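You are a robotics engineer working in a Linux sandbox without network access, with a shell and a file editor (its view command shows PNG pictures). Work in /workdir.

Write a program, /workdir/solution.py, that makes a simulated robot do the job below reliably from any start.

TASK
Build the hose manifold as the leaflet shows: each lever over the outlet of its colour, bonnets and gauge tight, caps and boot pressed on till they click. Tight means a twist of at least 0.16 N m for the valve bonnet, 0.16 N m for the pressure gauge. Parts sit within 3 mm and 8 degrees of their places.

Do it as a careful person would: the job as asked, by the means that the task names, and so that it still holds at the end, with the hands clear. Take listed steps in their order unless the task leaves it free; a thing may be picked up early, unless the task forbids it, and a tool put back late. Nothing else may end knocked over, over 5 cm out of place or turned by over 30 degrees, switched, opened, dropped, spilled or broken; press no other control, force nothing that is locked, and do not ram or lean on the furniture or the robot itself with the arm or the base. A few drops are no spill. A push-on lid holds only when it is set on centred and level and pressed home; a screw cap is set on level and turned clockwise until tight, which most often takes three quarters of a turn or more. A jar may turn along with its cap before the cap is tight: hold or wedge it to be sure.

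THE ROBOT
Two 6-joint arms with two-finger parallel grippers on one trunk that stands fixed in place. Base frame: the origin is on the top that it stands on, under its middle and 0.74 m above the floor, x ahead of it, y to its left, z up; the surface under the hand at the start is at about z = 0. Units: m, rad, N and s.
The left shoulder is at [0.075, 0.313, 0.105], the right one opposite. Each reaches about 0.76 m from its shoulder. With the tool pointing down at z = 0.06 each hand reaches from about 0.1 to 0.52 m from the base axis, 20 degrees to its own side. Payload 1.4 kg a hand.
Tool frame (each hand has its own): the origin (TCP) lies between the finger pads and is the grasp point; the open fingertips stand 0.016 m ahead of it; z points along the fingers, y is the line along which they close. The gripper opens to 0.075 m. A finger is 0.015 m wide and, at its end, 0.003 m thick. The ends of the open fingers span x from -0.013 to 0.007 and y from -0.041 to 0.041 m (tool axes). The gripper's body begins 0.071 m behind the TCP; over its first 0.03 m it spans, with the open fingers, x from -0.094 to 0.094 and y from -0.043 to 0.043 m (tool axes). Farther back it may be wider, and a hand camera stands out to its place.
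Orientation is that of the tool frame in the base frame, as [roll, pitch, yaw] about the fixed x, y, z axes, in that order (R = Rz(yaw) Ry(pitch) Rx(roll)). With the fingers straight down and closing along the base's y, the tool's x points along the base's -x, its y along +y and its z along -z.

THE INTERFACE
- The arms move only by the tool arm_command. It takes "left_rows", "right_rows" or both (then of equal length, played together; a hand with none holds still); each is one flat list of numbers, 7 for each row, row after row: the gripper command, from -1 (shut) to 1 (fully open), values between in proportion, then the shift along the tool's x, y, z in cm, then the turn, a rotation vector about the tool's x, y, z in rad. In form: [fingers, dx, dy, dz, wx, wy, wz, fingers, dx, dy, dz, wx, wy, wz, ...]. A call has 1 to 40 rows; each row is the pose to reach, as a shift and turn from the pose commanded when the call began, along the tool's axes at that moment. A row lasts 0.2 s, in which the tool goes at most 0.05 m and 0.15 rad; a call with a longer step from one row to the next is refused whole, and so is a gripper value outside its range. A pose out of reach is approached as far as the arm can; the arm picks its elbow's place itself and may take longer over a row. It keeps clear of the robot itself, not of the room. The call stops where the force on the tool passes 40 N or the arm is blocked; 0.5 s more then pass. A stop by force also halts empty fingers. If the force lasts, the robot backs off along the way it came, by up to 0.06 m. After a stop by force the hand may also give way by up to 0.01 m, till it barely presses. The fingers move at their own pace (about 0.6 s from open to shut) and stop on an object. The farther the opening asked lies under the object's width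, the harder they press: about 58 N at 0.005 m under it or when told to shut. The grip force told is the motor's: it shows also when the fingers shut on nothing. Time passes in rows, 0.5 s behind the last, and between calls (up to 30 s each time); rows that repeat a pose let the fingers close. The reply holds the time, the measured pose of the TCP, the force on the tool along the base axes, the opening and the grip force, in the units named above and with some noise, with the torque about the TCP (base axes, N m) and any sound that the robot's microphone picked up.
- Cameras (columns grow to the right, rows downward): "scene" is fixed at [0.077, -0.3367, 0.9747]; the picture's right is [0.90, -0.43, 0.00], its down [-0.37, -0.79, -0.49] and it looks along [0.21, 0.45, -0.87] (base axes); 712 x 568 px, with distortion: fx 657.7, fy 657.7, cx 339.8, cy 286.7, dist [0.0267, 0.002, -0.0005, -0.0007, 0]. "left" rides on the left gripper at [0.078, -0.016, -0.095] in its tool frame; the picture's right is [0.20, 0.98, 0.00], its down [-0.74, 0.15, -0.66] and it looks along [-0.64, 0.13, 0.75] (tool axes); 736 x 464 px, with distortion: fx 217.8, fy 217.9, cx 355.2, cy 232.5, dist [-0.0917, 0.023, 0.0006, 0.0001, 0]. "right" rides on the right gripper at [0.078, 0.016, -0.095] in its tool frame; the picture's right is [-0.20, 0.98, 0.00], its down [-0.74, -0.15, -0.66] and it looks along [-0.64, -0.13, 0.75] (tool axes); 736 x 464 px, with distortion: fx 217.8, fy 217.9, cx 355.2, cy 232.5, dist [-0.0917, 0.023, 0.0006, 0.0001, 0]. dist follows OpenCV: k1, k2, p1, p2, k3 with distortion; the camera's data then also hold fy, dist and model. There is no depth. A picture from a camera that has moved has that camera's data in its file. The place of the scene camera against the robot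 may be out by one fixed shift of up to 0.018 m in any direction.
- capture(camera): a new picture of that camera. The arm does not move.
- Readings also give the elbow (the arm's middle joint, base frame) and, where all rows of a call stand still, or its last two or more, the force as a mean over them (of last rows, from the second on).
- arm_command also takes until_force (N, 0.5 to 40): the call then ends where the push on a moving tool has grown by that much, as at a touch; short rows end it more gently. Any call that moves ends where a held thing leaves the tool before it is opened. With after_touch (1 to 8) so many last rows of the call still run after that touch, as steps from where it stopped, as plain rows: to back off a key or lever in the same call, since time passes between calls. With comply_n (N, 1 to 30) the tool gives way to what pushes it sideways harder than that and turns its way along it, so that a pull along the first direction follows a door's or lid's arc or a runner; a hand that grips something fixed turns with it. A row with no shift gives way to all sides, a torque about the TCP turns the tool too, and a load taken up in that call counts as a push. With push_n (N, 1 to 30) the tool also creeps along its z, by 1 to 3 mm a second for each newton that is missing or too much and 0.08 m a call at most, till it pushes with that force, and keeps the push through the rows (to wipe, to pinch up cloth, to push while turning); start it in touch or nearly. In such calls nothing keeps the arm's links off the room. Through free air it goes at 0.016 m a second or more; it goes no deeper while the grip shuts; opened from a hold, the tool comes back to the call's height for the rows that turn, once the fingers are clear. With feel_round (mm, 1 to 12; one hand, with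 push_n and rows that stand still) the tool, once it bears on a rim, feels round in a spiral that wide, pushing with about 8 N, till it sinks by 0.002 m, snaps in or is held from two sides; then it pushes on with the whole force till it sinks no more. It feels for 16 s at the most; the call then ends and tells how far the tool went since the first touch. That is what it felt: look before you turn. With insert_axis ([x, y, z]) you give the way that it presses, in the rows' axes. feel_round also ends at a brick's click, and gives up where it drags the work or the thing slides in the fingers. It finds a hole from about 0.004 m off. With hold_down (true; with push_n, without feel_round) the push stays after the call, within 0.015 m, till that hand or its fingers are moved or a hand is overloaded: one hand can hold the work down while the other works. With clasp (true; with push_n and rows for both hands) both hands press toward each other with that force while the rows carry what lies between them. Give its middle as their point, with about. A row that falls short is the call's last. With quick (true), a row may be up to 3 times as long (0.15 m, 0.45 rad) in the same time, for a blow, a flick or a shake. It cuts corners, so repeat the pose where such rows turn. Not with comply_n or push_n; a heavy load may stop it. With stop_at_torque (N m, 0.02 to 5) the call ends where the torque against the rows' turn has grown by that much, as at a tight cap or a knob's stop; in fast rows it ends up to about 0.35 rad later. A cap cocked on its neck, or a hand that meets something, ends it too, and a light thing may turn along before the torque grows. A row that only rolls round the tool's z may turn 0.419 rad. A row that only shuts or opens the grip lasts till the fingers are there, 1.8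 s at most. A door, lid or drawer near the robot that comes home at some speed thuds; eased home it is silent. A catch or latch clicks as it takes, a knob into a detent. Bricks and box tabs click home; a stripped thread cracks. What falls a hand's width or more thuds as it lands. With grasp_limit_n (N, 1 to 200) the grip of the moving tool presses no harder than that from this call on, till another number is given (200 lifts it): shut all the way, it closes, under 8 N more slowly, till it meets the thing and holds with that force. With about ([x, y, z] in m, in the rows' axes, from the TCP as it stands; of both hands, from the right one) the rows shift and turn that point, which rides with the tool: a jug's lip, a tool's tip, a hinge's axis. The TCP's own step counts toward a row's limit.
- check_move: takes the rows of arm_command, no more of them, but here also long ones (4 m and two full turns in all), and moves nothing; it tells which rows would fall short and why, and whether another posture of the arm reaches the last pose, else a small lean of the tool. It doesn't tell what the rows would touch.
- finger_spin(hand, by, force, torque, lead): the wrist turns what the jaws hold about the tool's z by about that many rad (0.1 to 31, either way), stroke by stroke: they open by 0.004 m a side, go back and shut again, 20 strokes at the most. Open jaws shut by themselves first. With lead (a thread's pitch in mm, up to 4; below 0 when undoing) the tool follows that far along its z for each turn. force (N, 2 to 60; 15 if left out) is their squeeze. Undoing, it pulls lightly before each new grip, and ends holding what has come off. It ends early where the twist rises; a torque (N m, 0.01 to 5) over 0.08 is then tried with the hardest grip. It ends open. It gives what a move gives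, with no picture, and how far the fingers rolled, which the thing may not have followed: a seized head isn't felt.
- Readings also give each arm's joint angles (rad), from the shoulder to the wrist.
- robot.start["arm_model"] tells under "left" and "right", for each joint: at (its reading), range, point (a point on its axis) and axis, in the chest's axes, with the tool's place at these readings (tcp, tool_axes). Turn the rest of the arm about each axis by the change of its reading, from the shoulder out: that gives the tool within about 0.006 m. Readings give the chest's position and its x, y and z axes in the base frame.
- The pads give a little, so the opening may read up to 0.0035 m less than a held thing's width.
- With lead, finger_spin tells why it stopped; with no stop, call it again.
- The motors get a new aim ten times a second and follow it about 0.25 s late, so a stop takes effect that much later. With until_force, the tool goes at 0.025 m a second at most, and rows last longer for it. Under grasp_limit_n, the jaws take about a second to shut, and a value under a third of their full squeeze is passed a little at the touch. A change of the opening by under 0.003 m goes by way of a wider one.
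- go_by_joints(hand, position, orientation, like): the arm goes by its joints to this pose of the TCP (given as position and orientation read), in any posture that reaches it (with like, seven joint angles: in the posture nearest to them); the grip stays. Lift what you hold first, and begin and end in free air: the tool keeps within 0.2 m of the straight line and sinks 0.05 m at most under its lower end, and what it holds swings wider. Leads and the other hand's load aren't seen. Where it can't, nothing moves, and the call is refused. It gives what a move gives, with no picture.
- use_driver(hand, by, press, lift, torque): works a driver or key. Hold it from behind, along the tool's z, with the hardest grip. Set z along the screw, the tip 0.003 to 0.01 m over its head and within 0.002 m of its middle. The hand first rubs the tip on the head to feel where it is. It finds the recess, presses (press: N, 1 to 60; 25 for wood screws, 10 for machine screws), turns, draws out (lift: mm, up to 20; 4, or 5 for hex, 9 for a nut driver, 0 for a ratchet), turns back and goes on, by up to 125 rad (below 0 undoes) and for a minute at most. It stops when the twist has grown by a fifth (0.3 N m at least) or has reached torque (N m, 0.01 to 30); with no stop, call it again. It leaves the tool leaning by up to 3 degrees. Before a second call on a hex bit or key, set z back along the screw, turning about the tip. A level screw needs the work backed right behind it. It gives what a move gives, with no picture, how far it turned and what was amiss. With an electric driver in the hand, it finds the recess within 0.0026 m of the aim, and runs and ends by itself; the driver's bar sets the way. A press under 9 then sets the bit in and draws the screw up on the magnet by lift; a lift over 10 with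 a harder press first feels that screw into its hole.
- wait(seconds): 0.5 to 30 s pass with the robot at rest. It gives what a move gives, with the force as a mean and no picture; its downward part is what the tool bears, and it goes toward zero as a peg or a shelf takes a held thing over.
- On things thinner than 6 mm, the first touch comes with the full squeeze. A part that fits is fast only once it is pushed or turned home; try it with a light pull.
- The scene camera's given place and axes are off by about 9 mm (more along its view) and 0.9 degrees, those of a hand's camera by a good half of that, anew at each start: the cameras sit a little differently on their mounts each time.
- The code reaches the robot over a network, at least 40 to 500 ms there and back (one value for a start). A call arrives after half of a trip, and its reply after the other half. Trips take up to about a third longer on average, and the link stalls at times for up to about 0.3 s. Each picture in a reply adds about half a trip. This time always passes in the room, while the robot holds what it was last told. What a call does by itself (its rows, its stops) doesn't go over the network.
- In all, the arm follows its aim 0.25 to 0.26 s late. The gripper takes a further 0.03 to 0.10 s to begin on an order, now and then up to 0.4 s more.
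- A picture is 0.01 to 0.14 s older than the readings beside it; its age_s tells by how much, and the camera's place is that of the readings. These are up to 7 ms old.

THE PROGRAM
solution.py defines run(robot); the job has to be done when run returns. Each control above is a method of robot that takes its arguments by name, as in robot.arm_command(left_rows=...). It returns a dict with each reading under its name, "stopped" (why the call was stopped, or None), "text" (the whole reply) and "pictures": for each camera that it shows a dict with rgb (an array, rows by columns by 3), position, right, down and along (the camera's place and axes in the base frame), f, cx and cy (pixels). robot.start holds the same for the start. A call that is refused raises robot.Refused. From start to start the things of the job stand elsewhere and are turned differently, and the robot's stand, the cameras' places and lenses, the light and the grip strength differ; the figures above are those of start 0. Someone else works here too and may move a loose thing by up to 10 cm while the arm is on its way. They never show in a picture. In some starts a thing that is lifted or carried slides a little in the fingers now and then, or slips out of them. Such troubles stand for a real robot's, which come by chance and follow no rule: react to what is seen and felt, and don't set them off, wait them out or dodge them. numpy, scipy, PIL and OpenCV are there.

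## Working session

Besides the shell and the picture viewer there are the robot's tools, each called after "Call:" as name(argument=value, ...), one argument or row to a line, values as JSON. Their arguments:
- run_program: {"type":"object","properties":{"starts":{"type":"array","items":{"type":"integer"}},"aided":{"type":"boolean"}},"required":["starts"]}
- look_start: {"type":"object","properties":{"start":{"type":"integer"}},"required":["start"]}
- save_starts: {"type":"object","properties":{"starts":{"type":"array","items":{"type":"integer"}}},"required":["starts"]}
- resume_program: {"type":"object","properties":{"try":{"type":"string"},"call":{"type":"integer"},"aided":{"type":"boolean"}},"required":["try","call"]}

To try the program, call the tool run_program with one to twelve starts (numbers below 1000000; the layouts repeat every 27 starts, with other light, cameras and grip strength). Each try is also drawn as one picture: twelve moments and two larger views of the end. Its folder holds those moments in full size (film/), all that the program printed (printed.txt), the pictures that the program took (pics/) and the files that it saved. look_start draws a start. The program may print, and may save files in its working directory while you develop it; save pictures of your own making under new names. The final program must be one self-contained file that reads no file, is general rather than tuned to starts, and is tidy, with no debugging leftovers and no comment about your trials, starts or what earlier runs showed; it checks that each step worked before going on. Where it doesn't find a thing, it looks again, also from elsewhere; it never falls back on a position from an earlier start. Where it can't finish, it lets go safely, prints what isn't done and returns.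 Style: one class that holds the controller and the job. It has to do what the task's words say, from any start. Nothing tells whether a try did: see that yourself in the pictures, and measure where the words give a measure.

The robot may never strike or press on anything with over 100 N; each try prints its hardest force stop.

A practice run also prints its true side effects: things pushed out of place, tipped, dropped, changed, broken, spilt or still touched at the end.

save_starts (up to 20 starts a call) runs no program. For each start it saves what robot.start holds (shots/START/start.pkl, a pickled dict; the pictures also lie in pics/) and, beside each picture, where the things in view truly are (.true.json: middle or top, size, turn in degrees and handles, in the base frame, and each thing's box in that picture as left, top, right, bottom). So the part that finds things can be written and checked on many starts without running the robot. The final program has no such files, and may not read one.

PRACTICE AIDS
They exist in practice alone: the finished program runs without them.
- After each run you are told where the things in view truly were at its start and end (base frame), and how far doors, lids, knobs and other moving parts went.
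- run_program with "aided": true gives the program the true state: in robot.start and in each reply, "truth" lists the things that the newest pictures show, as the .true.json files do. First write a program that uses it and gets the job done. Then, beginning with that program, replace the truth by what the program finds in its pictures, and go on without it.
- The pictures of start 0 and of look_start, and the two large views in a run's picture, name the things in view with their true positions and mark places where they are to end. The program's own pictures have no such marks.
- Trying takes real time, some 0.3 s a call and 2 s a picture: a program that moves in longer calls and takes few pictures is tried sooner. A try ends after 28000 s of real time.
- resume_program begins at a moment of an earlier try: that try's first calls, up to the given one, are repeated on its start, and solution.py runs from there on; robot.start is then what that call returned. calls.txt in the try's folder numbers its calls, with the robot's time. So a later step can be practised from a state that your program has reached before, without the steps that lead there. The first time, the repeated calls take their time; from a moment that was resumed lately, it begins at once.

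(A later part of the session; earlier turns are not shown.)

View /workdir/v/a.png

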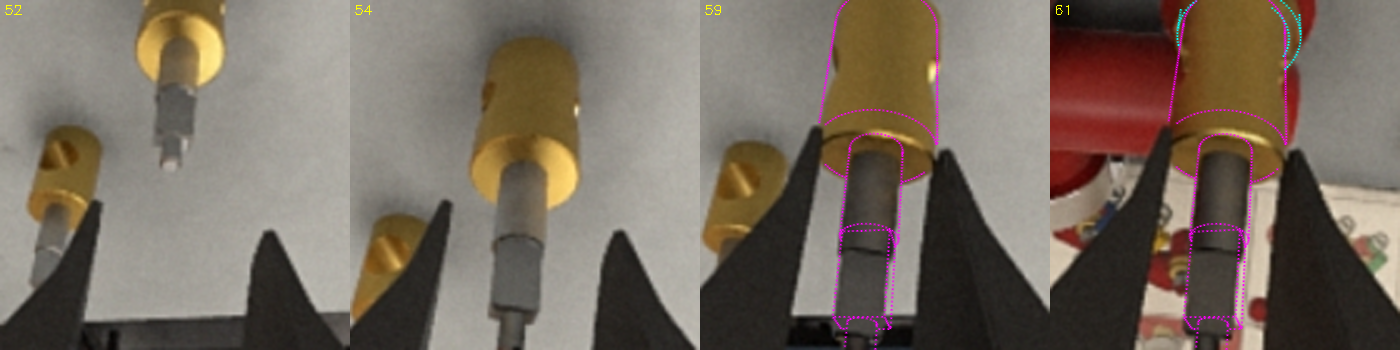

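```bash
cd /workdir; ls; cat mk.sh; wc -l src/*.py; cat src/a_head.py src/b_shapes.py
```

```text
__pycache__
c6.pkl
dev.py
kin.py
main.py
mk.sh
mont.py
off.py
old
ortho.py
pics
rec.py
runs
sh.py
shots
shp.py
solution.py
src
start0
t1.py
t2.py
v
vis0.py
cd /workdir; cat src/[a-z]_*.py > main.py
   87 src/a_head.py
  268 src/b_shapes.py
  203 src/c_motion.py
  189 src/d_see.py
  128 src/e_job.py
  875 total
"""Builds the hose manifold with two soft arms and their hand cameras."""
from types import SimpleNamespace as Record

import cv2
import numpy as np
from scipy.spatial.transform import Rotation

inv, norm, rad = np.linalg.inv, np.linalg.norm, np.radians
MM = 0.001


def turn(vector):
    return cv2.Rodrigues(np.asarray(vector, float))[0]


def turn_of(matrix):
    return Rotation.from_matrix(matrix).as_rotvec()


def pose(position=(0, 0, 0), axes=np.eye(3)):
    result = np.eye(4)
    result[:3, :3], result[:3, 3] = axes, position
    return result


def nudge(six):
    return pose(six[:3], turn(six[3:6]))


def upright(position, yaw=0.0):
    return pose(position, turn([0, 0, yaw]))


def hand_pose(position, yaw, tilt):
    """Fingers down, leaning toward yaw by tilt, and closing along a level line."""
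    return pose(position, turn([0, 0, yaw]) @ turn([0, np.pi - tilt, 0]))


def moved(frame, shift):
    return pose(frame[:3, 3] + shift, frame[:3, :3])


def carry(frame, points):
    return np.asarray(points, float) @ frame[:3, :3].T + frame[:3, 3]


def unit(vectors):
    return vectors / np.maximum(norm(vectors, axis=-1, keepdims=True), 1e-12)


def wrap(angle, period=2 * np.pi):
    return (angle + period / 2) % period - period / 2


def bearing(vector):
    return np.arctan2(vector[1], vector[0])


def polar(angle, length=1.0):
    return length * np.array([np.cos(angle), np.sin(angle), 0.0])


UP = np.array([0.0, 0.0, 1.0])
TIP = pose((-0.002, 0, 0.016))  # the middle of the fingertips, in the tool frame
JOINTS = [0, 1, 3, 4, 5, 6]
STIFFNESS = np.array([80, 80, 80, 10, 10, 10.0])
FRICTION = np.array([9, 18, 20, 12, 12, 11]) * 1e-3  # rad by which a joint trails its command
ELBOW_STRAIGHT = 0.24
ERROR_SIZES = np.repeat([0.05, 0.005, 0.01, 0.003], [6, 3, 3, 6])  # joint offsets, camera shift and turn, sag per N m
# Corners of a finger in mm from the middle of the fingertips; y counts outward from its pad.
FINGER = np.array([(9, 0, 0), (-7, 0, 0), (9, 3, 0), (-7, 3, 0), (0, 30, -56), (9, 0, -81), (0, 20, -81),
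                   (-92, 0, -81), (-92, 10, -81)])
OPEN_TIPS = np.array([(9.3, -38.9, 0), (9.3, 38.9, 0)]) * MM
TRIPLE = ("plug", "ring", "bonnet", "collar", "cap", "seat")
# Width across the grip, and height of the fingertips over the part's foot.
GRIPS = {"plug": (0.014, 0.053), "ring": (0.032, 0.006), "bonnet": (0.051, 0.008), "gauge": (0.043, 0.022),
         "boot": (0.054, 0.007), "collar": (0.027, 0.004), "lever": (0.022, 0.005), "cap": (0.019, 0.004)}
# Places to look from: heading, reach, height, tilt, roll (degrees and m).
LOOKOUTS = {
    "right": [(30, 0.3, 0.16, 10, 0), (45, 0.42, 0.165, 17, 0), (60, 0.22, 0.145, 2, 0), (40, 0.3, 0.15, 6, 75),
              (20, 0.36, 0.24, 28, 0), (12, 0.43, 0.16, 17, 0), (5, 0.3, 0.15, 6, 75), (25, 0.33, 0.145, 6, -70),
              (-12, 0.36, 0.15, 12, 0), (0, 0.18, 0.14, 2, 0)],
    "left": [(-45, 0.22, 0.145, 2, 0), (-35, 0.3, 0.15, 6, 75), (-30, 0.42, 0.165, 17, 0), (-15, 0.3, 0.15, 6, -75),
             (-8, 0.33, 0.24, 28, 0), (2, 0.42, 0.165, 17, 0), (15, 0.3, 0.15, 6, 75), (15, 0.18, 0.14, 2, 0),
             (35, 0.44, 0.16, 20, 0), (45, 0.3, 0.15, 6, -75), (45, 0.33, 0.24, 28, 0), (65, 0.42, 0.165, 17, 0),
             (75, 0.2, 0.145, 2, 0)],
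}

# ------------------------------------------------------------------ shapes (lengths in mm)

PLAIN, RED, BRASS, GREEN, BLUE, BLACK, WHITE, STEEL = range(8)
ALONG_X, ALONG_Y = turn([0, np.pi / 2, 0]), turn([-np.pi / 2, 0, 0])


def solid(half, low, high, colour, hole=None, at=(0, 0, 0), axes=np.eye(3), edges="TBStb"):
    """A cylinder (half is a radius) or a block (half is a pair). Its edges are those at the Top, Bottom
    and Sides, and at the top and bottom of its hole."""
    return Record(round=np.isscalar(half), half=np.array(half) * MM, low=low * MM, high=high * MM, colour=colour,
                  hole=None if hole is None else np.array(hole) * MM, frame=pose(np.array(at) * MM, axes), edges=edges)


def placed(solids, frame):
    return [Record(**{**vars(s), "frame": frame @ s.frame}) for s in solids]


def lever_shape(colour):
    return [solid((13, 10.8), 0, 14.3, STEEL, (6.7, 4.2), edges="TBSt"),
            solid((10.5, 5.3), 3, 11.1, STEEL, at=(23.5, 0, 0), edges="T"),
            solid((26.4, 9.4), 1.2, 13, colour, at=(60.3, 0, 0), edges="TB")]


SHAPES = {
    "plug": [solid(16, 0, 47.6, BRASS), solid(7, 47.6, 74, STEEL), solid((5.65, 3.8), 74, 95, STEEL),
             solid(3.25, 95, 104, STEEL)],
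    "ring": [solid(16, 0, 14, WHITE, 7.5)],
    "bonnet": [solid(25.3, 0, 21.4, BRASS, 7.5, edges="TBSt")],
    "gauge": [solid(21.7, 17, 37, STEEL, edges="BS"), solid(19.7, 36, 37.3, WHITE, edges="T"), solid(6, 0, 17, BRASS)],
    "boot": [solid(27, 0, 19.8, BLACK, 19.6, edges="TBSt")],
    "collar": [solid(13.5, 0, 9, BLACK, 7.7)],
    "green lever": lever_shape(GREEN), "yellow lever": lever_shape(BRASS), "blue lever": lever_shape(BLUE),
    "cap": [solid(9.5, 0, 9.5, RED), solid(6.5, 9.5, 13, RED, edges="")],
    "stand": [solid((30, 30), 0, 5, BRASS, edges="T"), solid(20, 5, 19, BRASS, 7.4, edges="TBSt")],
    "seat": [solid(20.4, 61, 72, BRASS, 16.6, edges="TSt"), solid(26, 5, 58, RED, 17, edges="")],
    "port": [solid(13, 76, 79.4, BRASS, 6.4, edges="Tt"), solid(24, 5, 60, RED, edges="")],
}


def leaning(angle, foot):
    """The pose of a round thing that has tipped over the edge of its foot."""
    return pose((0, 0, foot * MM * np.sin(rad(angle))), turn([0, rad(angle), 0]))


ALL_ROUND = rad(np.arange(0, 360, 12))
STANDING = [(np.eye(4), [0.0])]
RESTS = {"gauge": STANDING + [(leaning(47, 6), ALL_ROUND)], "plug": STANDING + [(leaning(90, 16), ALL_ROUND)],
         "stand": [(np.eye(4), ALL_ROUND[:8])], **{kind: [(np.eye(4), ALL_ROUND)] for kind in SHAPES if "lever" in kind}}


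def main_solid(kind):
    return next(s for s in SHAPES[kind] if s.colour != STEEL)


def middle_of(kind):
    main = main_solid(kind)
    return main.frame[:3, 3] + UP * (main.high if main.colour == WHITE else (main.low + main.high) / 2)


def chord(is_round, half, start, direction):
    """Where rays enter and leave an endless cylinder or square tube."""
    start, direction = start[:2], np.where(abs(direction[:, :2]) < 1e-9, 1e-9, direction[:, :2])
    if is_round:
        a, b = (direction ** 2).sum(1), direction @ start
        root = np.sqrt(np.maximum(b * b - a * (start @ start - half * half), 0))
        return (-b - root) / a, (-b + root) / a
    one, other = (-half - start) / direction, (half - start) / direction
    return np.minimum(one, other).max(1), np.maximum(one, other).min(1)


def cast(solids, eye, rays):
    """How far each ray goes, in lengths of itself, and the colour that it meets."""
    reach, colour = np.full(len(rays), np.inf), np.full(len(rays), -1)
    for s in solids:
        start, direction = (eye - s.frame[:3, 3]) @ s.frame[:3, :3], rays @ s.frame[:3, :3]
        slope = np.where(abs(direction[:, 2]) < 1e-9, 1e-9, direction[:, 2])
        one, other = (s.low + 1e-4 - start[2]) / slope, (s.high - 1e-4 - start[2]) / slope
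        enter, leave = chord(s.round, s.half - 1e-4, start, direction)
        enter, leave = np.maximum(enter, np.minimum(one, other)), np.minimum(leave, np.maximum(one, other))
        inside = np.zeros(len(rays), bool)
        if s.hole is not None:
            hole_in, hole_out = chord(s.round, s.hole + 1e-4, start, direction)
            inside = (hole_in < enter) & (enter < hole_out)
            enter = np.where(inside, hole_out, enter)
        hit = (enter < leave) & (enter > 0) & (enter < reach)
        reach[hit], colour[hit] = enter[hit], np.where(inside, STEEL, s.colour)[hit]
    return reach, colour


def edges_of(solids, eye, step):
    """Points on the edges and outlines of solids, and the direction of the edge at each."""
    all_points, all_directions = [], []
    for s in solids:
        seen_from, points, directions, lines = carry(inv(s.frame), eye), [], [], []
        for half, z, name in ((s.half, s.high, "T"), (s.half, s.low, "B"), (s.hole, s.high, "t"), (s.hole, s.low, "b")):
            if half is None or name not in s.edges:
                continue
            if s.round:
                angles = np.linspace(0, 2 * np.pi, max(12, int(2 * np.pi * half / step)), endpoint=False)
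                points.append(np.c_[half * np.cos(angles), half * np.sin(angles), z + 0 * angles])
                directions.append(np.c_[-np.sin(angles), np.cos(angles), 0 * angles])
            else:
                corners = [(*(half * sign), z) for sign in ((1, 1), (-1, 1), (-1, -1), (1, -1))]
                lines += [(corners[i - 1], corners[i]) for i in range(4)]
        if "S" in s.edges:
            feet = [] if s.round else [s.half * (i, j) for i in (1, -1) for j in (1, -1)]
            if s.round and norm(seen_from[:2]) > 1.05 * s.half:
                spread = np.arccos(s.half / norm(seen_from[:2]))
                feet = [polar(bearing(seen_from) + side * spread, s.half)[:2] for side in (1, -1)]
            lines += [((*foot, s.low), (*foot, s.high)) for foot in feet]
        for first, last in np.array(lines):
            count = max(2, int(norm(last - first) / step))
            points.append(first + (last - first) * (np.arange(count)[:, None] + 0.5) / count)
            directions.append(np.tile(unit(last - first), (count, 1)))
        if points:
            all_points.append(carry(s.frame, np.vstack(points)))
            all_directions.append(np.vstack(directions) @ s.frame[:3, :3].T)
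    return np.vstack(all_points), np.vstack(all_directions)


# ------------------------------------------------------------------ pictures


def camera_pose(picture):
    axes = np.transpose([picture["right"], picture["down"], picture["along"]])
    return pose(picture["position"], Rotation.from_matrix(axes).as_matrix())


def read_pose(reply, hand):
    return pose(reply[hand + "_position"], Rotation.from_euler("xyz", reply[hand + "_orientation"]).as_matrix()) @ TIP


def to_pixels(view, points):
    """Where points, given in the camera's frame, show in the picture."""
    depth = np.maximum(points[..., 2], 1e-3)
    x, y = points[..., 0] / depth, points[..., 1] / depth
    k1, k2, p1, p2, k3 = view.distortion
    r = x * x + y * y
    gain = 1 + r * (k1 + r * (k2 + r * k3))
    return np.stack([x * gain + 2 * p1 * x * y + p2 * (r + 2 * x * x),
                     y * gain + p1 * (r + 2 * y * y) + 2 * p2 * x * y], -1) * view.focal + view.centre


def project(view, points):
    return to_pixels(view, carry(inv(view.pose), points))


def rays_of(view, pixels):
    """The directions, in the base frame, in which pixels look."""
    seen = np.clip((np.reshape(pixels, (-1, 2)) - view.centre) / view.focal, -1.8, 1.8)
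    flat = np.c_[seen, np.ones(len(seen))]
    for _ in range(8):
        flat[:, :2] += 0.7 * (seen - (to_pixels(view, flat) - view.centre) / view.focal)
    return unit(flat @ view.pose[:3, :3].T)


def on_level(view, pixels, height):
    rays, eye = rays_of(view, pixels), view.pose[:3, 3]
    return eye + rays * ((height - eye[2]) / np.minimum(rays[:, 2], -1e-3))[:, None]


def value_at(image, pixels):
    height, width = image.shape[:2]
    return image[np.clip(np.round(pixels[..., 1]), 0, height - 1).astype(int),
                 np.clip(np.round(pixels[..., 0]), 0, width - 1).astype(int)]


def colours_of(image, grey):
    """Names the colour of each pixel; grey is the colour of the table."""
    hue, saturation, value = cv2.split(cv2.cvtColor((image * (grey.mean() / grey)).astype(np.float32), cv2.COLOR_RGB2HSV))
    light = image.mean(2)
    small = cv2.resize(light.astype(np.uint8), None, fx=0.25, fy=0.25, interpolation=cv2.INTER_AREA)
    around = cv2.resize(cv2.medianBlur(small, 27), light.shape[::-1]).astype(np.float32)
    colours = np.zeros(light.shape, np.uint8)
    colours[(light > np.minimum(1.1 * around + 3, (around + 255) / 2)) & (saturation < 0.25)] = WHITE
    colours[light < 0.6 * around] = BLACK
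    strong = (saturation > 0.3) & (saturation * value > 16)
    for colour, low, high in ((BRASS, 21, 66), (GREEN, 85, 175), (BLUE, 195, 250)):
        colours[strong & (hue > low) & (hue < high)] = colour
    colours[strong & (saturation > 0.42) & ((hue < 21) | (hue > 340))] = RED
    return colours


def outline(view, solids, frame, blockers=()):
    """The visible edges of solids at frame: their points (in that frame), pixels and normals in the picture."""
    eye = carry(inv(frame), view.pose[:3, 3])
    points, directions = edges_of(solids, eye, norm(eye - solids[0].frame[:3, 3] - UP * solids[0].high) / 150)
    to_camera = inv(view.pose) @ frame
    pixels = to_pixels(view, carry(to_camera, points))
    along = unit(to_pixels(view, carry(to_camera, points + 1e-4 * directions)) - pixels)
    shows = value_at(view.open, pixels) & (carry(to_camera, points)[:, 2] > 0.02)
    shows &= cast([*solids, *placed(blockers, inv(frame))], eye, points - eye)[0] > 0.999
    return points[shows], pixels[shows], along[shows][:, ::-1] * [1, -1]


def nearest_edges(view, pixels, normals, window):
    """How far along each normal the picture has an edge, and how distinct that edge is (0 to 1)."""
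    steps = np.arange(-window - 1.5, window + 1.51, 0.5)
    where = (pixels[:, None] + normals[:, None] * steps[:, None]).astype(np.float32)
    profile = cv2.remap(view.image, where[..., 0], where[..., 1], cv2.INTER_LINEAR, borderMode=cv2.BORDER_REPLICATE)
    slope, steps = norm(profile[:, 2:] - profile[:, :-2], axis=2), steps[1:-1]
    peaks = (slope[:, 1:-1] >= slope[:, :-2]) & (slope[:, 1:-1] > slope[:, 2:])
    best = (peaks * np.sqrt(slope[:, 1:-1]) * np.exp(-0.5 * (steps[1:-1] / window) ** 2)).argmax(1) + 1
    before, peak, after = (slope[np.arange(len(pixels)), best + i] for i in (-1, 0, 1))
    offset = steps[best] + np.clip(0.25 * (before - after) / np.minimum(before - 2 * peak + after, -1e-6), -0.5, 0.5)
    return offset, peaks.any(1) * np.clip((peak - 3) / 12, 0, 1)


def best_shift(view, pixels, normals, window):
    """The shift in the picture that lays most of an outline onto edges."""
    steps = np.arange(-window, window + 1)
    shifts = np.stack(np.meshgrid(steps, steps), -1).reshape(-1, 2)
    where = pixels[:, None] + shifts
    right, down = ((value_at(view.image, where + e) - value_at(view.image, where - e)) / 2 for e in np.eye(2))
    across = norm(right * normals[:, None, :1] + down * normals[:, None, 1:], axis=2)
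    along = norm(right * normals[:, None, 1:] - down * normals[:, None, :1], axis=2)
    scores = np.clip((across - along) / (across + 6), 0, 1).mean(0)
    return shifts[(scores * (1 - 0.15 * (norm(shifts, axis=1) / window) ** 2)).argmax()]


def fit(view, solids, frame, spread, search=0, blockers=(), pivot=(0, 0, 0), axes=np.eye(3)):
    """Lays solids onto the edges in a picture, starting from frame.

    spread tells how far the frame may be off: shifts along axes, and turns about the base's axes at pivot.
    Returns the new frame and the share of the outline that lies on edges."""
    spread, state, anchor = np.array(spread, float) + 1e-7, np.zeros(6), carry(frame, pivot)

    def frame_at(six):
        return pose(anchor + axes @ six[:3], turn(six[3:])) @ pose(-anchor) @ frame

    for window in ((0,) if search else ()) + (3, 2, 1.5, 1.5):
        points, pixels, normals = outline(view, solids, frame_at(state), blockers)
        if len(points) < 12:
            return frame, 0.0
        if window:
            offsets, weights = nearest_edges(view, pixels, normals, window)
        else:
            offsets, weights = normals @ best_shift(view, pixels, normals, search), np.ones(len(points))
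        jacobian = np.transpose([((project(view, carry(frame_at(state + 1e-5 * e), points)) - pixels) * normals).sum(1)
                                 for e in np.eye(6)]) / 1e-5
        weights = weights * min(1, 80 / len(points))
        step = np.zeros(6)
        for scale in (window + 1, window / 2 + 0.1, window / 3 + 0.1):
            robust = weights / (1 + ((offsets - jacobian @ step) / scale) ** 2)
            step = np.linalg.solve(jacobian.T @ (jacobian * robust[:, None]) + np.diag(spread ** -2),
                                   jacobian.T @ (offsets * robust) - state / spread ** 2)
        state = state + step
    on_edges = (abs(offsets - jacobian @ step) < 0.8) * weights / min(1, 80 / len(points))
    return frame_at(state), on_edges.mean()


def colour_match(view, solids, frame, blockers=()):
    """How well the colours in the picture are those of solids at frame (0 to 1), and the share that is in view."""
    solids = placed(solids, frame)
    corners = project(view, edges_of(solids, view.pose[:3, 3], 0.008)[0])
    low, high = corners.min(0), corners.max(0)
    low, high = low - 0.12 * (high - low) - 2, high + 0.12 * (high - low) + 2
    pixels = np.stack(np.meshgrid(*np.linspace(low, high, 28).T), -1).reshape(-1, 2)
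    rays, eye = rays_of(view, pixels), view.pose[:3, 3]
    reach, expected = cast(solids, eye, rays)
    shows = value_at(view.open, pixels) & (cast(blockers, eye, rays)[0] >= reach)
    seen, colours = value_at(view.colours, pixels), list(dict.fromkeys(s.colour for s in solids if s.colour != STEEL))
    inside, outside = [shows & (expected == colour) for colour in colours], shows & (expected < 0)
    if inside[0].sum() < 10 or outside.sum() < 10:
        return 0.0, 0.0
    right = min((seen[where] == colour).mean() for where, colour in zip(inside, colours) if where.sum() >= inside[0].sum())
    return right - (seen[outside] == colours[0]).mean(), shows[expected >= 0].mean()
```

```bash
cd /workdir; cat src/c_motion.py
```

```text
class Trouble(Exception):
    """A step did not work."""


class ManifoldBuilder:
    def __init__(self, robot):
        self.robot, self.reply = robot, robot.start
        self.left, self.right = self.arms = [self.make_arm(name) for name in ("left", "right")]
        self.shots, self.marks, self.things = [], [], []
        self.held = None

    # ---------------------------------------------------------------- the arms

    def make_arm(self, name):
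        start = self.robot.start
        model, chest = start["arm_model"][name], np.array(start["chest position"])
        tcp = pose(model["tcp"] + chest, Rotation.from_matrix(np.transpose(model["tool_axes"])).as_matrix())
        arm = Record(name=name, side=1 if name == "left" else -1, tip=tcp @ TIP, opening=0.075,
                     zero=np.array(model["at"])[JOINTS], limits=np.array(model["range"])[JOINTS].T,
                     points=np.array(model["point"])[JOINTS] + chest, axes=unit(np.array(model["axis"])[JOINTS]),
                     errors=np.zeros(18), grey=None, width=start[name + "_width"], lead=np.array([FRICTION, -FRICTION]))
        arm.base = arm.points[0] * [1, 1, 0]
        arm.mount = inv(read_pose(start, name)) @ camera_pose(start["pictures"][name])
        arm.q = arm.aim = arm.zero
        return arm

    def forward(self, arm, q):
        """The fingertips' pose, and a point and the axis of each joint."""
        rotation, shift, points, axes = np.eye(3), np.zeros(3), [], []
        for point, axis, angle in zip(arm.points, arm.axes, q - arm.zero):
            points.append(rotation @ point + shift)
            axes.append(rotation @ axis)
            rotation = rotation @ turn(axis * angle)
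            shift = points[-1] - rotation @ point
        return pose(shift, rotation) @ arm.tip, np.array(points), np.array(axes)

    def jacobian(self, arm, q, point=None):
        tip, points, axes = self.forward(arm, q)
        return np.vstack([np.cross(axes, (tip[:3, 3] if point is None else point) - points).T, axes.T])

    def inverse(self, arm, goal, q=None, margin=0.0):
        """Joint angles for a pose of the fingertips, or None if it is out of reach."""
        if q is None:
            q = np.array([bearing(goal[:3, 3] - arm.base) * arm.axes[0, 2], 0.4, 1.4, 1.2, np.pi / 2, 0])
        weights = np.array([1, 1, 1, 0.2, 0.2, 0.2])
        for _ in range(25):
            tip, points, axes = self.forward(arm, q)
            error = np.r_[goal[:3, 3] - tip[:3, 3], cv2.Rodrigues(goal[:3, :3] @ tip[:3, :3].T)[0].ravel()] * weights
            if norm(error) < 2e-5:
                return q
            jacobian = np.vstack([np.cross(axes, tip[:3, 3] - points).T, axes.T]) * weights[:, None]
            step = jacobian.T @ np.linalg.solve(jacobian @ jacobian.T + 1e-6 * np.eye(6), error)
            q = np.clip(q + step * min(1, 0.5 / abs(step).max()), arm.limits[0] + margin, arm.limits[1] - margin)
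        return None

    def weight_torque(self, arm, q):
        tip, points, axes = self.forward(arm, q)
        masses = [(1.5, (points[1] + points[2]) / 2, 2), (1.0, (points[2] + points[3]) / 2, 3),
                  (0.45, points[4], 4), (0.4, points[5], 5), (0.7, carry(tip, [0, 0, -0.106]), 6)]
        return sum(mass * (np.cross(centre - points, -9.81 * UP) * axes).sum(1) * (np.arange(6) < joints)
                   for mass, centre, joints in masses)

    def bend(self, arm, q):
        """By how much the joints truly lie off their readings."""
        return arm.errors[:6] + arm.errors[12:] * self.weight_torque(arm, q)

    def tip(self, arm):
        return self.forward(arm, arm.q + self.bend(arm, arm.q))[0]

    def joints_for(self, arm, goal, q=None, margin=0.03):
        """The joint readings at which the fingertips truly are at goal, or None."""
        q = self.inverse(arm, goal, q)
        if q is None:
            return None
        q = q - self.bend(arm, q - arm.errors[:6])
        inside = (q > arm.limits[0] + margin).all() and (q < arm.limits[1] - margin).all()
        return q if inside and q[2] > ELBOW_STRAIGHT + 4 * margin else None

    def note(self, arm, reply):
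        self.reply = reply
        q = self.inverse(arm, read_pose(reply, arm.name), arm.aim)
        arm.q = np.array(reply[arm.name + "_joint angles"])[JOINTS] if q is None else q
        arm.width = reply[arm.name + "_width"]

    def take_command(self, arm, q):
        """Makes the commanded pose known exactly."""
        tcp = self.forward(arm, q)[0] @ inv(TIP)
        reply = self.robot.go_by_joints(hand=arm.name, position=tcp[:3, 3].tolist(),
                                        orientation=Rotation.from_matrix(tcp[:3, :3]).as_euler("xyz").tolist())
        arm.aim = q
        self.note(arm, reply)

    def drive(self, arm, path, opening=None, **options):
        """Commands the joint angles in path, one row each, with more rows where a step is too long."""
        if opening is not None:
            arm.opening = opening
        rows, last = [], arm.aim
        for q in path:
            step = inv(self.forward(arm, last)[0] @ inv(TIP)) @ self.forward(arm, q)[0] @ inv(TIP)
            count = int(max(norm(step[:3, 3]) / 0.042, norm(turn_of(step[:3, :3])) / 0.13)) + 1
            rows += [last + (q - last) * (i + 1) / count for i in range(count)]
            last = q
        for first in range(0, len(rows), 40):
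            origin, numbers = inv(self.forward(arm, arm.aim)[0] @ inv(TIP)), []
            for q in rows[first:first + 40]:
                step = origin @ self.forward(arm, q)[0] @ inv(TIP)
                numbers += [np.clip(arm.opening / 0.0375 - 1, -1, 1), *step[:3, 3] * 100, *turn_of(step[:3, :3])]
            reply = self.robot.arm_command(**{arm.name + "_rows": [float(x) for x in numbers]}, **options)
            arm.aim = q
            self.note(arm, reply)
            if reply["stopped"] or "out of reach" in reply["text"]:
                self.take_command(arm, arm.q)
                return False
        return True

    def lead_for(self, arm, change):
        """How far the command must be ahead for the joints to move by change; a joint that is to stay gets none."""
        return arm.lead.mean(0) + np.clip(change / 0.002, -1, 1) * (arm.lead[0] - arm.lead[1]) / 2

    def follow(self, arm, path, opening=None, free=True, rest=1):
        """Moves the joints along path, allowing for their friction, and learns that friction if the way is free."""
        before = [arm.q, *path]
        changes = [q - before[max(i - 1, 0)] for i, q in enumerate(path)]
        aims = [np.clip(q + self.lead_for(arm, change), *(arm.limits + [[0.003], [-0.003]]))
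                for q, change in zip(path, changes)]
        start = arm.q
        arrived = self.drive(arm, aims + aims[-1:] * rest, opening)
        if free and arrived:
            for joint in np.flatnonzero((abs(changes[-1]) > 0.002) & (abs(arm.q - start) > 0.002)):
                way = int(changes[-1][joint] < 0)
                arm.lead[way, joint] += 0.35 * np.clip((arm.aim - arm.q)[joint] - arm.lead[way, joint], -0.012, 0.012)
        return arrived

    def line_to(self, arm, goal, step):
        start = self.tip(arm)
        shift, twist = goal[:3, 3] - start[:3, 3], turn_of(goal[:3, :3] @ start[:3, :3].T)
        count = int(max(norm(shift) / step, norm(twist) / 0.1)) + 1
        return [pose(start[:3, 3] + shift * part, turn(twist * part) @ start[:3, :3])
                for part in np.arange(1, count + 1) / count]

    def joint_path(self, arm, poses, q=None):
        path = []
        for goal in poses:
            q = self.joints_for(arm, goal, q, margin=0.005)
            if q is None:
                raise Trouble("a place is out of reach")
            path.append(q)
        return path

    def glide(self, arm, goal, step=0.015, **options):
        """Moves the fingertips in a straight line."""
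        return self.follow(arm, self.joint_path(arm, self.line_to(arm, goal, step), arm.q), **options)

    def steer(self, arm, goal, tolerance, joints=(3, 4), point=(0, 0, 0), tries=8):
        """Brings a point of the hand to goal with a few joints, while friction holds the others still.

        The two wrist joints move it over the table, the shoulder moves it up and down."""
        joints, ways = list(joints), [0, 1] * (3 in joints) + [2] * (1 in joints)
        extra = np.zeros(6)
        for _ in range(tries):
            here = carry(self.tip(arm), point)
            miss = (goal - here)[ways]
            if norm(miss) < tolerance:
                return True
            jacobian = self.jacobian(arm, arm.q + arm.errors[:6], here)[np.ix_(ways, joints)]
            change = np.zeros(6)
            change[joints] = np.linalg.solve(jacobian, miss)
            change[joints] *= abs(change[joints]) * norm(jacobian, axis=0) > 0.55 * tolerance
            extra *= extra * change > 0
            start, lead = arm.q, self.lead_for(arm, np.sign(change))
            self.drive(arm, [start + 0.8 * change + lead - 0.1 * FRICTION * np.sign(change) + extra])
            extra += np.sign(change) * 0.002 * (abs(arm.q - start) < 0.6 * abs(change))
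        return norm((goal - carry(self.tip(arm), point))[ways]) < tolerance

    def dip(self, arm, depth, rows=2):
        """Lowers (or lifts) the hand by the shoulder alone, which hardly moves it sideways; returns how far it sank."""
        height, change = self.tip(arm)[2, 3], np.zeros(6)
        change[1] = -depth / self.jacobian(arm, arm.q)[2, 1]
        lead = self.lead_for(arm, np.sign(change))
        self.drive(arm, [arm.q + lead + change * (row + 1) / rows for row in range(rows)])
        return height - self.tip(arm)[2, 3]

    def set_jaws(self, arm, opening, **options):
        self.drive(arm, [arm.q + self.lead_for(arm, np.zeros(6))] * 3, opening, **options)

    def polar_path(self, arm, start, goal):
        """Poses from start to goal that swing round the arm's base."""
        ends = []
        for end in (start, goal):
            heading = bearing(end[:3, 3] - arm.base)
            ends.append((heading, inv(upright(arm.base, heading)) @ end))
        (first, one), (last, other) = ends
        rolls = [wrap(bearing(end[:3, 1]) - np.pi / 2) for end in (one, other)]
        levels = [turn([0, 0, -roll]) @ end[:3, :3] for roll, end in zip(rolls, (one, other))]
        twist = turn_of(levels[1] @ levels[0].T)
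        count = int(max((abs(last - first) * 0.5 + norm(other[:3, 3] - one[:3, 3])) / 0.04,
                        (abs(last - first) + abs(rolls[1] - rolls[0]) + norm(twist)) / 0.13)) + 1
        return [upright(arm.base, first + (last - first) * part) @ pose(
            one[:3, 3] + (other[:3, 3] - one[:3, 3]) * part,
            turn([0, 0, rolls[0] + (rolls[1] - rolls[0]) * part]) @ turn(twist * part) @ levels[0])
            for part in np.arange(1, count + 1) / count]
```

```bash
cd /workdir; cat src/d_see.py
```

```text
    # ---------------------------------------------------------------- seeing

    def camera_at(self, arm, q, errors):
        bend = errors[:6] + errors[12:] * self.weight_torque(arm, q)
        return self.forward(arm, q + bend)[0] @ arm.mount @ nudge(errors[6:12])

    def look(self, arm):
        picture = self.robot.capture(camera=arm.name)["pictures"][arm.name]
        q = self.inverse(arm, camera_pose(picture) @ inv(arm.mount), arm.q)
        arm.q = arm.q if q is None else q
        image = cv2.GaussianBlur(np.asarray(picture["rgb"], np.float32), (0, 0), 0.6)
        view = Record(arm=arm, q=arm.q, pose=self.camera_at(arm, arm.q, arm.errors), image=image,
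                      focal=np.array([picture["f"], picture["fy"]]), centre=np.array([picture["cx"], picture["cy"]]),
                      distortion=picture["dist"], varied=None)
        shown = np.zeros(image.shape[:2], np.uint8)
        shown[3:350, 3:-3] = 1
        for side in (1, -1):
            finger = [(x, side * (arm.width / 2 + y), z) for x, y, z in FINGER * MM]
            pixels = to_pixels(view, carry(inv(arm.mount @ nudge(arm.errors[6:12])), finger))
            hull = cv2.convexHull(np.round(pixels).astype(np.int32))
            cv2.fillConvexPoly(shown, hull, 0)
            cv2.polylines(shown, [hull], True, 0, 4 if arm.errors.any() else 16)
        view.open = shown > 0
        if arm.grey is None:
            arm.grey = self.table_colour(view)
        view.colours = colours_of(image, arm.grey)
        return view

    def table_colour(self, view):
        spots = np.stack(np.meshgrid(np.arange(0.15, 0.56, 0.01), np.arange(-0.2, 0.6, 0.01), [0]), -1).reshape(-1, 3)
        spots = spots[carry(inv(view.pose), spots)[:, 2] > 0.1]
        pixels = project(view, spots)
        colours = value_at(view.image, pixels[value_at(view.open, pixels)])
        colours = colours[(colours.max(1) < 245) & (colours.min(1) > 40)]
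        return np.median(colours / colours.mean(1, keepdims=True), axis=0)

    def spot(self, view, kinds, slack, near=None):
        """The things of these kinds that a picture shows; slack is how far the camera's height may be off."""
        found = []
        for colour in {main_solid(kind).colour for kind in kinds}:
            mask = ((view.colours == colour) & view.open).astype(np.uint8)
            for contour in cv2.findContours(mask, cv2.RETR_EXTERNAL, cv2.CHAIN_APPROX_NONE)[0]:
                hull = cv2.convexHull(contour)
                if cv2.contourArea(hull) < 25:
                    continue
                sightings = [self.sight(view, kind, frame, slack) for kind in SHAPES if main_solid(kind).colour == colour
                             for frame in self.guesses(view, kind, hull, near)]
                best = max(filter(None, sightings), key=lambda s: s.score, default=None)
                if best and best.kind in kinds:
                    found.append(best)
        return found

    def guesses(self, view, kind, hull, near):
        """The ways in which a thing could rest so as to show as this patch of colour."""
        moments, eye, main = cv2.moments(hull), view.pose[:3, 3], main_solid(kind)
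        pixel = np.array([moments["m10"], moments["m01"]]) / moments["m00"]
        for rest, headings in RESTS.get(kind, STANDING):
            middle = carry(rest, middle_of(kind))
            place = on_level(view, pixel, middle[2])[0]
            if norm(place - eye) > 0.58 or (near is not None and norm((place - near)[:2]) > 0.15):
                continue
            ranked = []
            for heading in headings:
                frame = upright(place, heading) @ pose(-middle) @ rest
                if main.colour == WHITE and frame[:3, 2] @ unit(eye - place) < 0.2:
                    continue
                shape = placed([Record(**{**vars(main), "edges": "T" if main.colour == WHITE else "TB"})], frame)
                model = cv2.convexHull(project(view, edges_of(shape, eye, 0.005)[0]).astype(np.float32))
                common, area = cv2.intersectConvexConvex(model, hull.astype(np.float32))[0], cv2.contourArea(model)
                ranked.append((common / (area + moments["m00"] - common), frame))
            yield from (frame for overlap, frame in sorted(ranked, key=lambda r: -r[0])[:2] if overlap > 0.5)

    def sight(self, view, kind, frame, slack, search=3):
        """Fits one thing near frame; None if it isn't there."""
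        solids = SHAPES[kind][:2] if kind == "plug" else SHAPES[kind]
        turns = 0.2 if frame[2, 2] < 0.95 or not solids[0].round else 0
        frame, edges = fit(view, solids, frame, [0.01, 0.01, slack, 3 * slack, 3 * slack, turns], search,
                           pivot=middle_of(kind))
        colour, shown = colour_match(view, solids, frame) if edges > 0.35 else (0, 0)
        if colour < 0.35 or shown < 0.7:
            return None
        middle = carry(frame, middle_of(kind))
        return Record(kind=kind, view=view, frame=frame, pixel=project(view, middle), jacobian=None,
                      score=edges * min(colour + 0.2, 1), distance=norm(middle - view.pose[:3, 3]))

    def resting_frame(self, sighting):
        """Where a sighted thing rests, given that it rests on the table."""
        kind, frame = sighting.kind, sighting.frame
        rest = min((rest for rest, _ in RESTS.get(kind, STANDING)), key=lambda r: abs(r[2, 2] - frame[2, 2]))
        middle = carry(rest, middle_of(kind))
        heading = bearing((frame @ inv(rest))[:3, 0])
        return upright(on_level(sighting.view, sighting.pixel, middle[2])[0], heading) @ pose(-middle) @ rest

    def gather(self, sightings, gate):
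        """Groups sightings into things."""
        things = []
        for sighting in sorted(sightings, key=lambda s: s.distance / s.score):
            frame = self.resting_frame(sighting)
            middle = carry(frame, middle_of(sighting.kind))
            same = [t for t in things if t.kind == sighting.kind and abs(t.middle[2] - middle[2]) < 1e-3
                    and all(s.view is not sighting.view for s in t.sightings)]
            thing = min(same, key=lambda t: norm(t.middle - middle), default=None)
            if thing and norm(thing.middle - middle) < gate * (sighting.distance / 0.3) ** 1.5:
                thing.sightings.append(sighting)
            else:
                things.append(Record(kind=sighting.kind, frame=frame, middle=middle, sightings=[sighting]))
        return things

    def fingertip_pixels(self, views):
        """Where the tips of the open fingers show; they are what stays dark in all pictures."""
        light = np.percentile([view.image.mean(2) for view in views], 70, axis=0).astype(np.float32)
        arm, tips = views[0].arm, []
        for x, y in np.round(to_pixels(views[0], carry(inv(arm.mount), OPEN_TIPS))).astype(int):
            patch = cv2.resize(light[y - 28:y + 36, x - 28:x + 28], None, fx=4, fy=4, interpolation=cv2.INTER_CUBIC)
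            dark = patch < (np.percentile(patch, 5) + np.median(patch[:100])) / 2
            labels = cv2.connectedComponents(dark.astype(np.uint8))[1]
            rows, columns = np.nonzero(labels == np.bincount(labels[-1], labels[-1] > 0).argmax())
            tips.append([(columns[rows < rows.min() + 10].mean() - 1.5) / 4 + x - 28, rows.min() / 4 - 0.5 + y - 28])
        return np.array(tips)

    def calibrate(self, marks, tolerance, rounds=3):
        """Finds the errors of the joints and camera mounts that make all sightings of each mark agree."""
        marks = [mark for mark in marks if len(mark.sightings) > 1]
        size = 36 + 2 * len(marks)
        for _ in range(rounds):
            normal, pull = np.eye(size) * 10, np.zeros(size)

            def add(columns, jacobian, miss, weight):
                normal[np.ix_(columns, columns)] += weight * jacobian.T @ jacobian
                pull[columns] += weight * jacobian.T @ miss

            for index, mark in enumerate(marks):
                for s in mark.sightings:
                    if s.jacobian is None:
                        points = [carry(inv(s.view.pose), mark.middle + 1e-5 * e) for e in np.eye(3)[[0, 1]]]
                        pixels = to_pixels(s.view, np.array([carry(v, mark.middle) for v in self.varied(s.view)] + points))
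                        s.jacobian = (pixels - project(s.view, mark.middle)).T / 1e-5
                    columns = np.r_[np.arange(18) + 18 * (s.view.arm is self.right), 36 + 2 * index + np.arange(2)]
                    miss, noise = s.pixel - project(s.view, mark.middle), np.hypot(0.6, 0.12 / s.distance)
                    add(columns, s.jacobian, miss, (s.score / noise) ** 2 / (1 + (norm(miss) / noise / tolerance) ** 2))
            for index, arm in enumerate(self.arms):
                view, columns = next(v for v in self.shots if v.arm is arm), np.arange(18) + 18 * index
                tips = [to_pixels(view, carry(inv(arm.mount @ nudge(arm.errors[6:12] + 1e-5 * e)), OPEN_TIPS)).ravel()
                        for e in np.eye(7)[:, 1:]]
                add(columns[6:12], (np.array(tips[1:]) - tips[0]).T / 1e-5, arm.tip_pixels.ravel() - tips[0], 3.0)
                add(columns, np.diag(1 / ERROR_SIZES), -arm.errors / ERROR_SIZES, 1.0)
            step = np.linalg.solve(normal, pull)
            for index, arm in enumerate(self.arms):
                arm.errors = arm.errors + step[18 * index:18 * index + 18]
            for mark, shift in zip(marks, step[36:].reshape(-1, 2)):
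                mark.middle, mark.frame = mark.middle + [*shift, 0], moved(mark.frame, [*shift, 0])
            for view in self.shots:
                view.pose = self.camera_at(view.arm, view.q, view.arm.errors)

    def varied(self, view):
        """The base frame as the camera sees it, with each error of the arm changed a little."""
        if view.varied is None or view.varied[0] is not view.pose:
            view.varied = view.pose, [inv(self.camera_at(view.arm, view.q, view.arm.errors + 1e-5 * e)) for e in np.eye(18)]
        return view.varied[1]

    def map_table(self, views):
        """Calibrates the arms from these pictures and lists the things in them, the surest first."""
        self.shots += views
        sightings = [s for view in views for s in self.spot(view, SHAPES, 0.012) if s.score > 0.45]
        for gate, tolerance, distance in ((0.03, 12, 0.36), (0.02, 5, 0.45), (0.01, 2.5, 0.6)):
            self.calibrate(self.gather([s for s in sightings if s.distance < distance], gate), tolerance)
        sightings = [s for view in views for s in self.spot(view, SHAPES, 0.002) if s.score > 0.4]
        things = self.gather(sightings, 0.006)
        self.calibrate(things, 1.5)
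        for thing in things:
            thing.support = sum(s.score ** 2 for s in thing.sightings)
        return sorted(things, key=lambda t: -t.support)

    def refresh(self, view):
        """Sights the known things in a new picture and calibrates further; returns those that it showed."""
        seen = []
        for thing in self.things:
            from_camera = carry(inv(view.pose), thing.middle)
            if norm(from_camera) > 0.33 or unit(from_camera)[2] < 0.55:
                continue
            sighting = self.sight(view, thing.kind, thing.frame, 0.002, search=6)
            if sighting and sighting.score > 0.45 and norm((self.resting_frame(sighting) - thing.frame)[:3, 3]) < 0.007:
                thing.sightings.append(sighting)
                seen.append(thing)
        if seen:
            self.shots.append(view)
            self.calibrate(self.marks, 1.5, rounds=2)
        return seen
```

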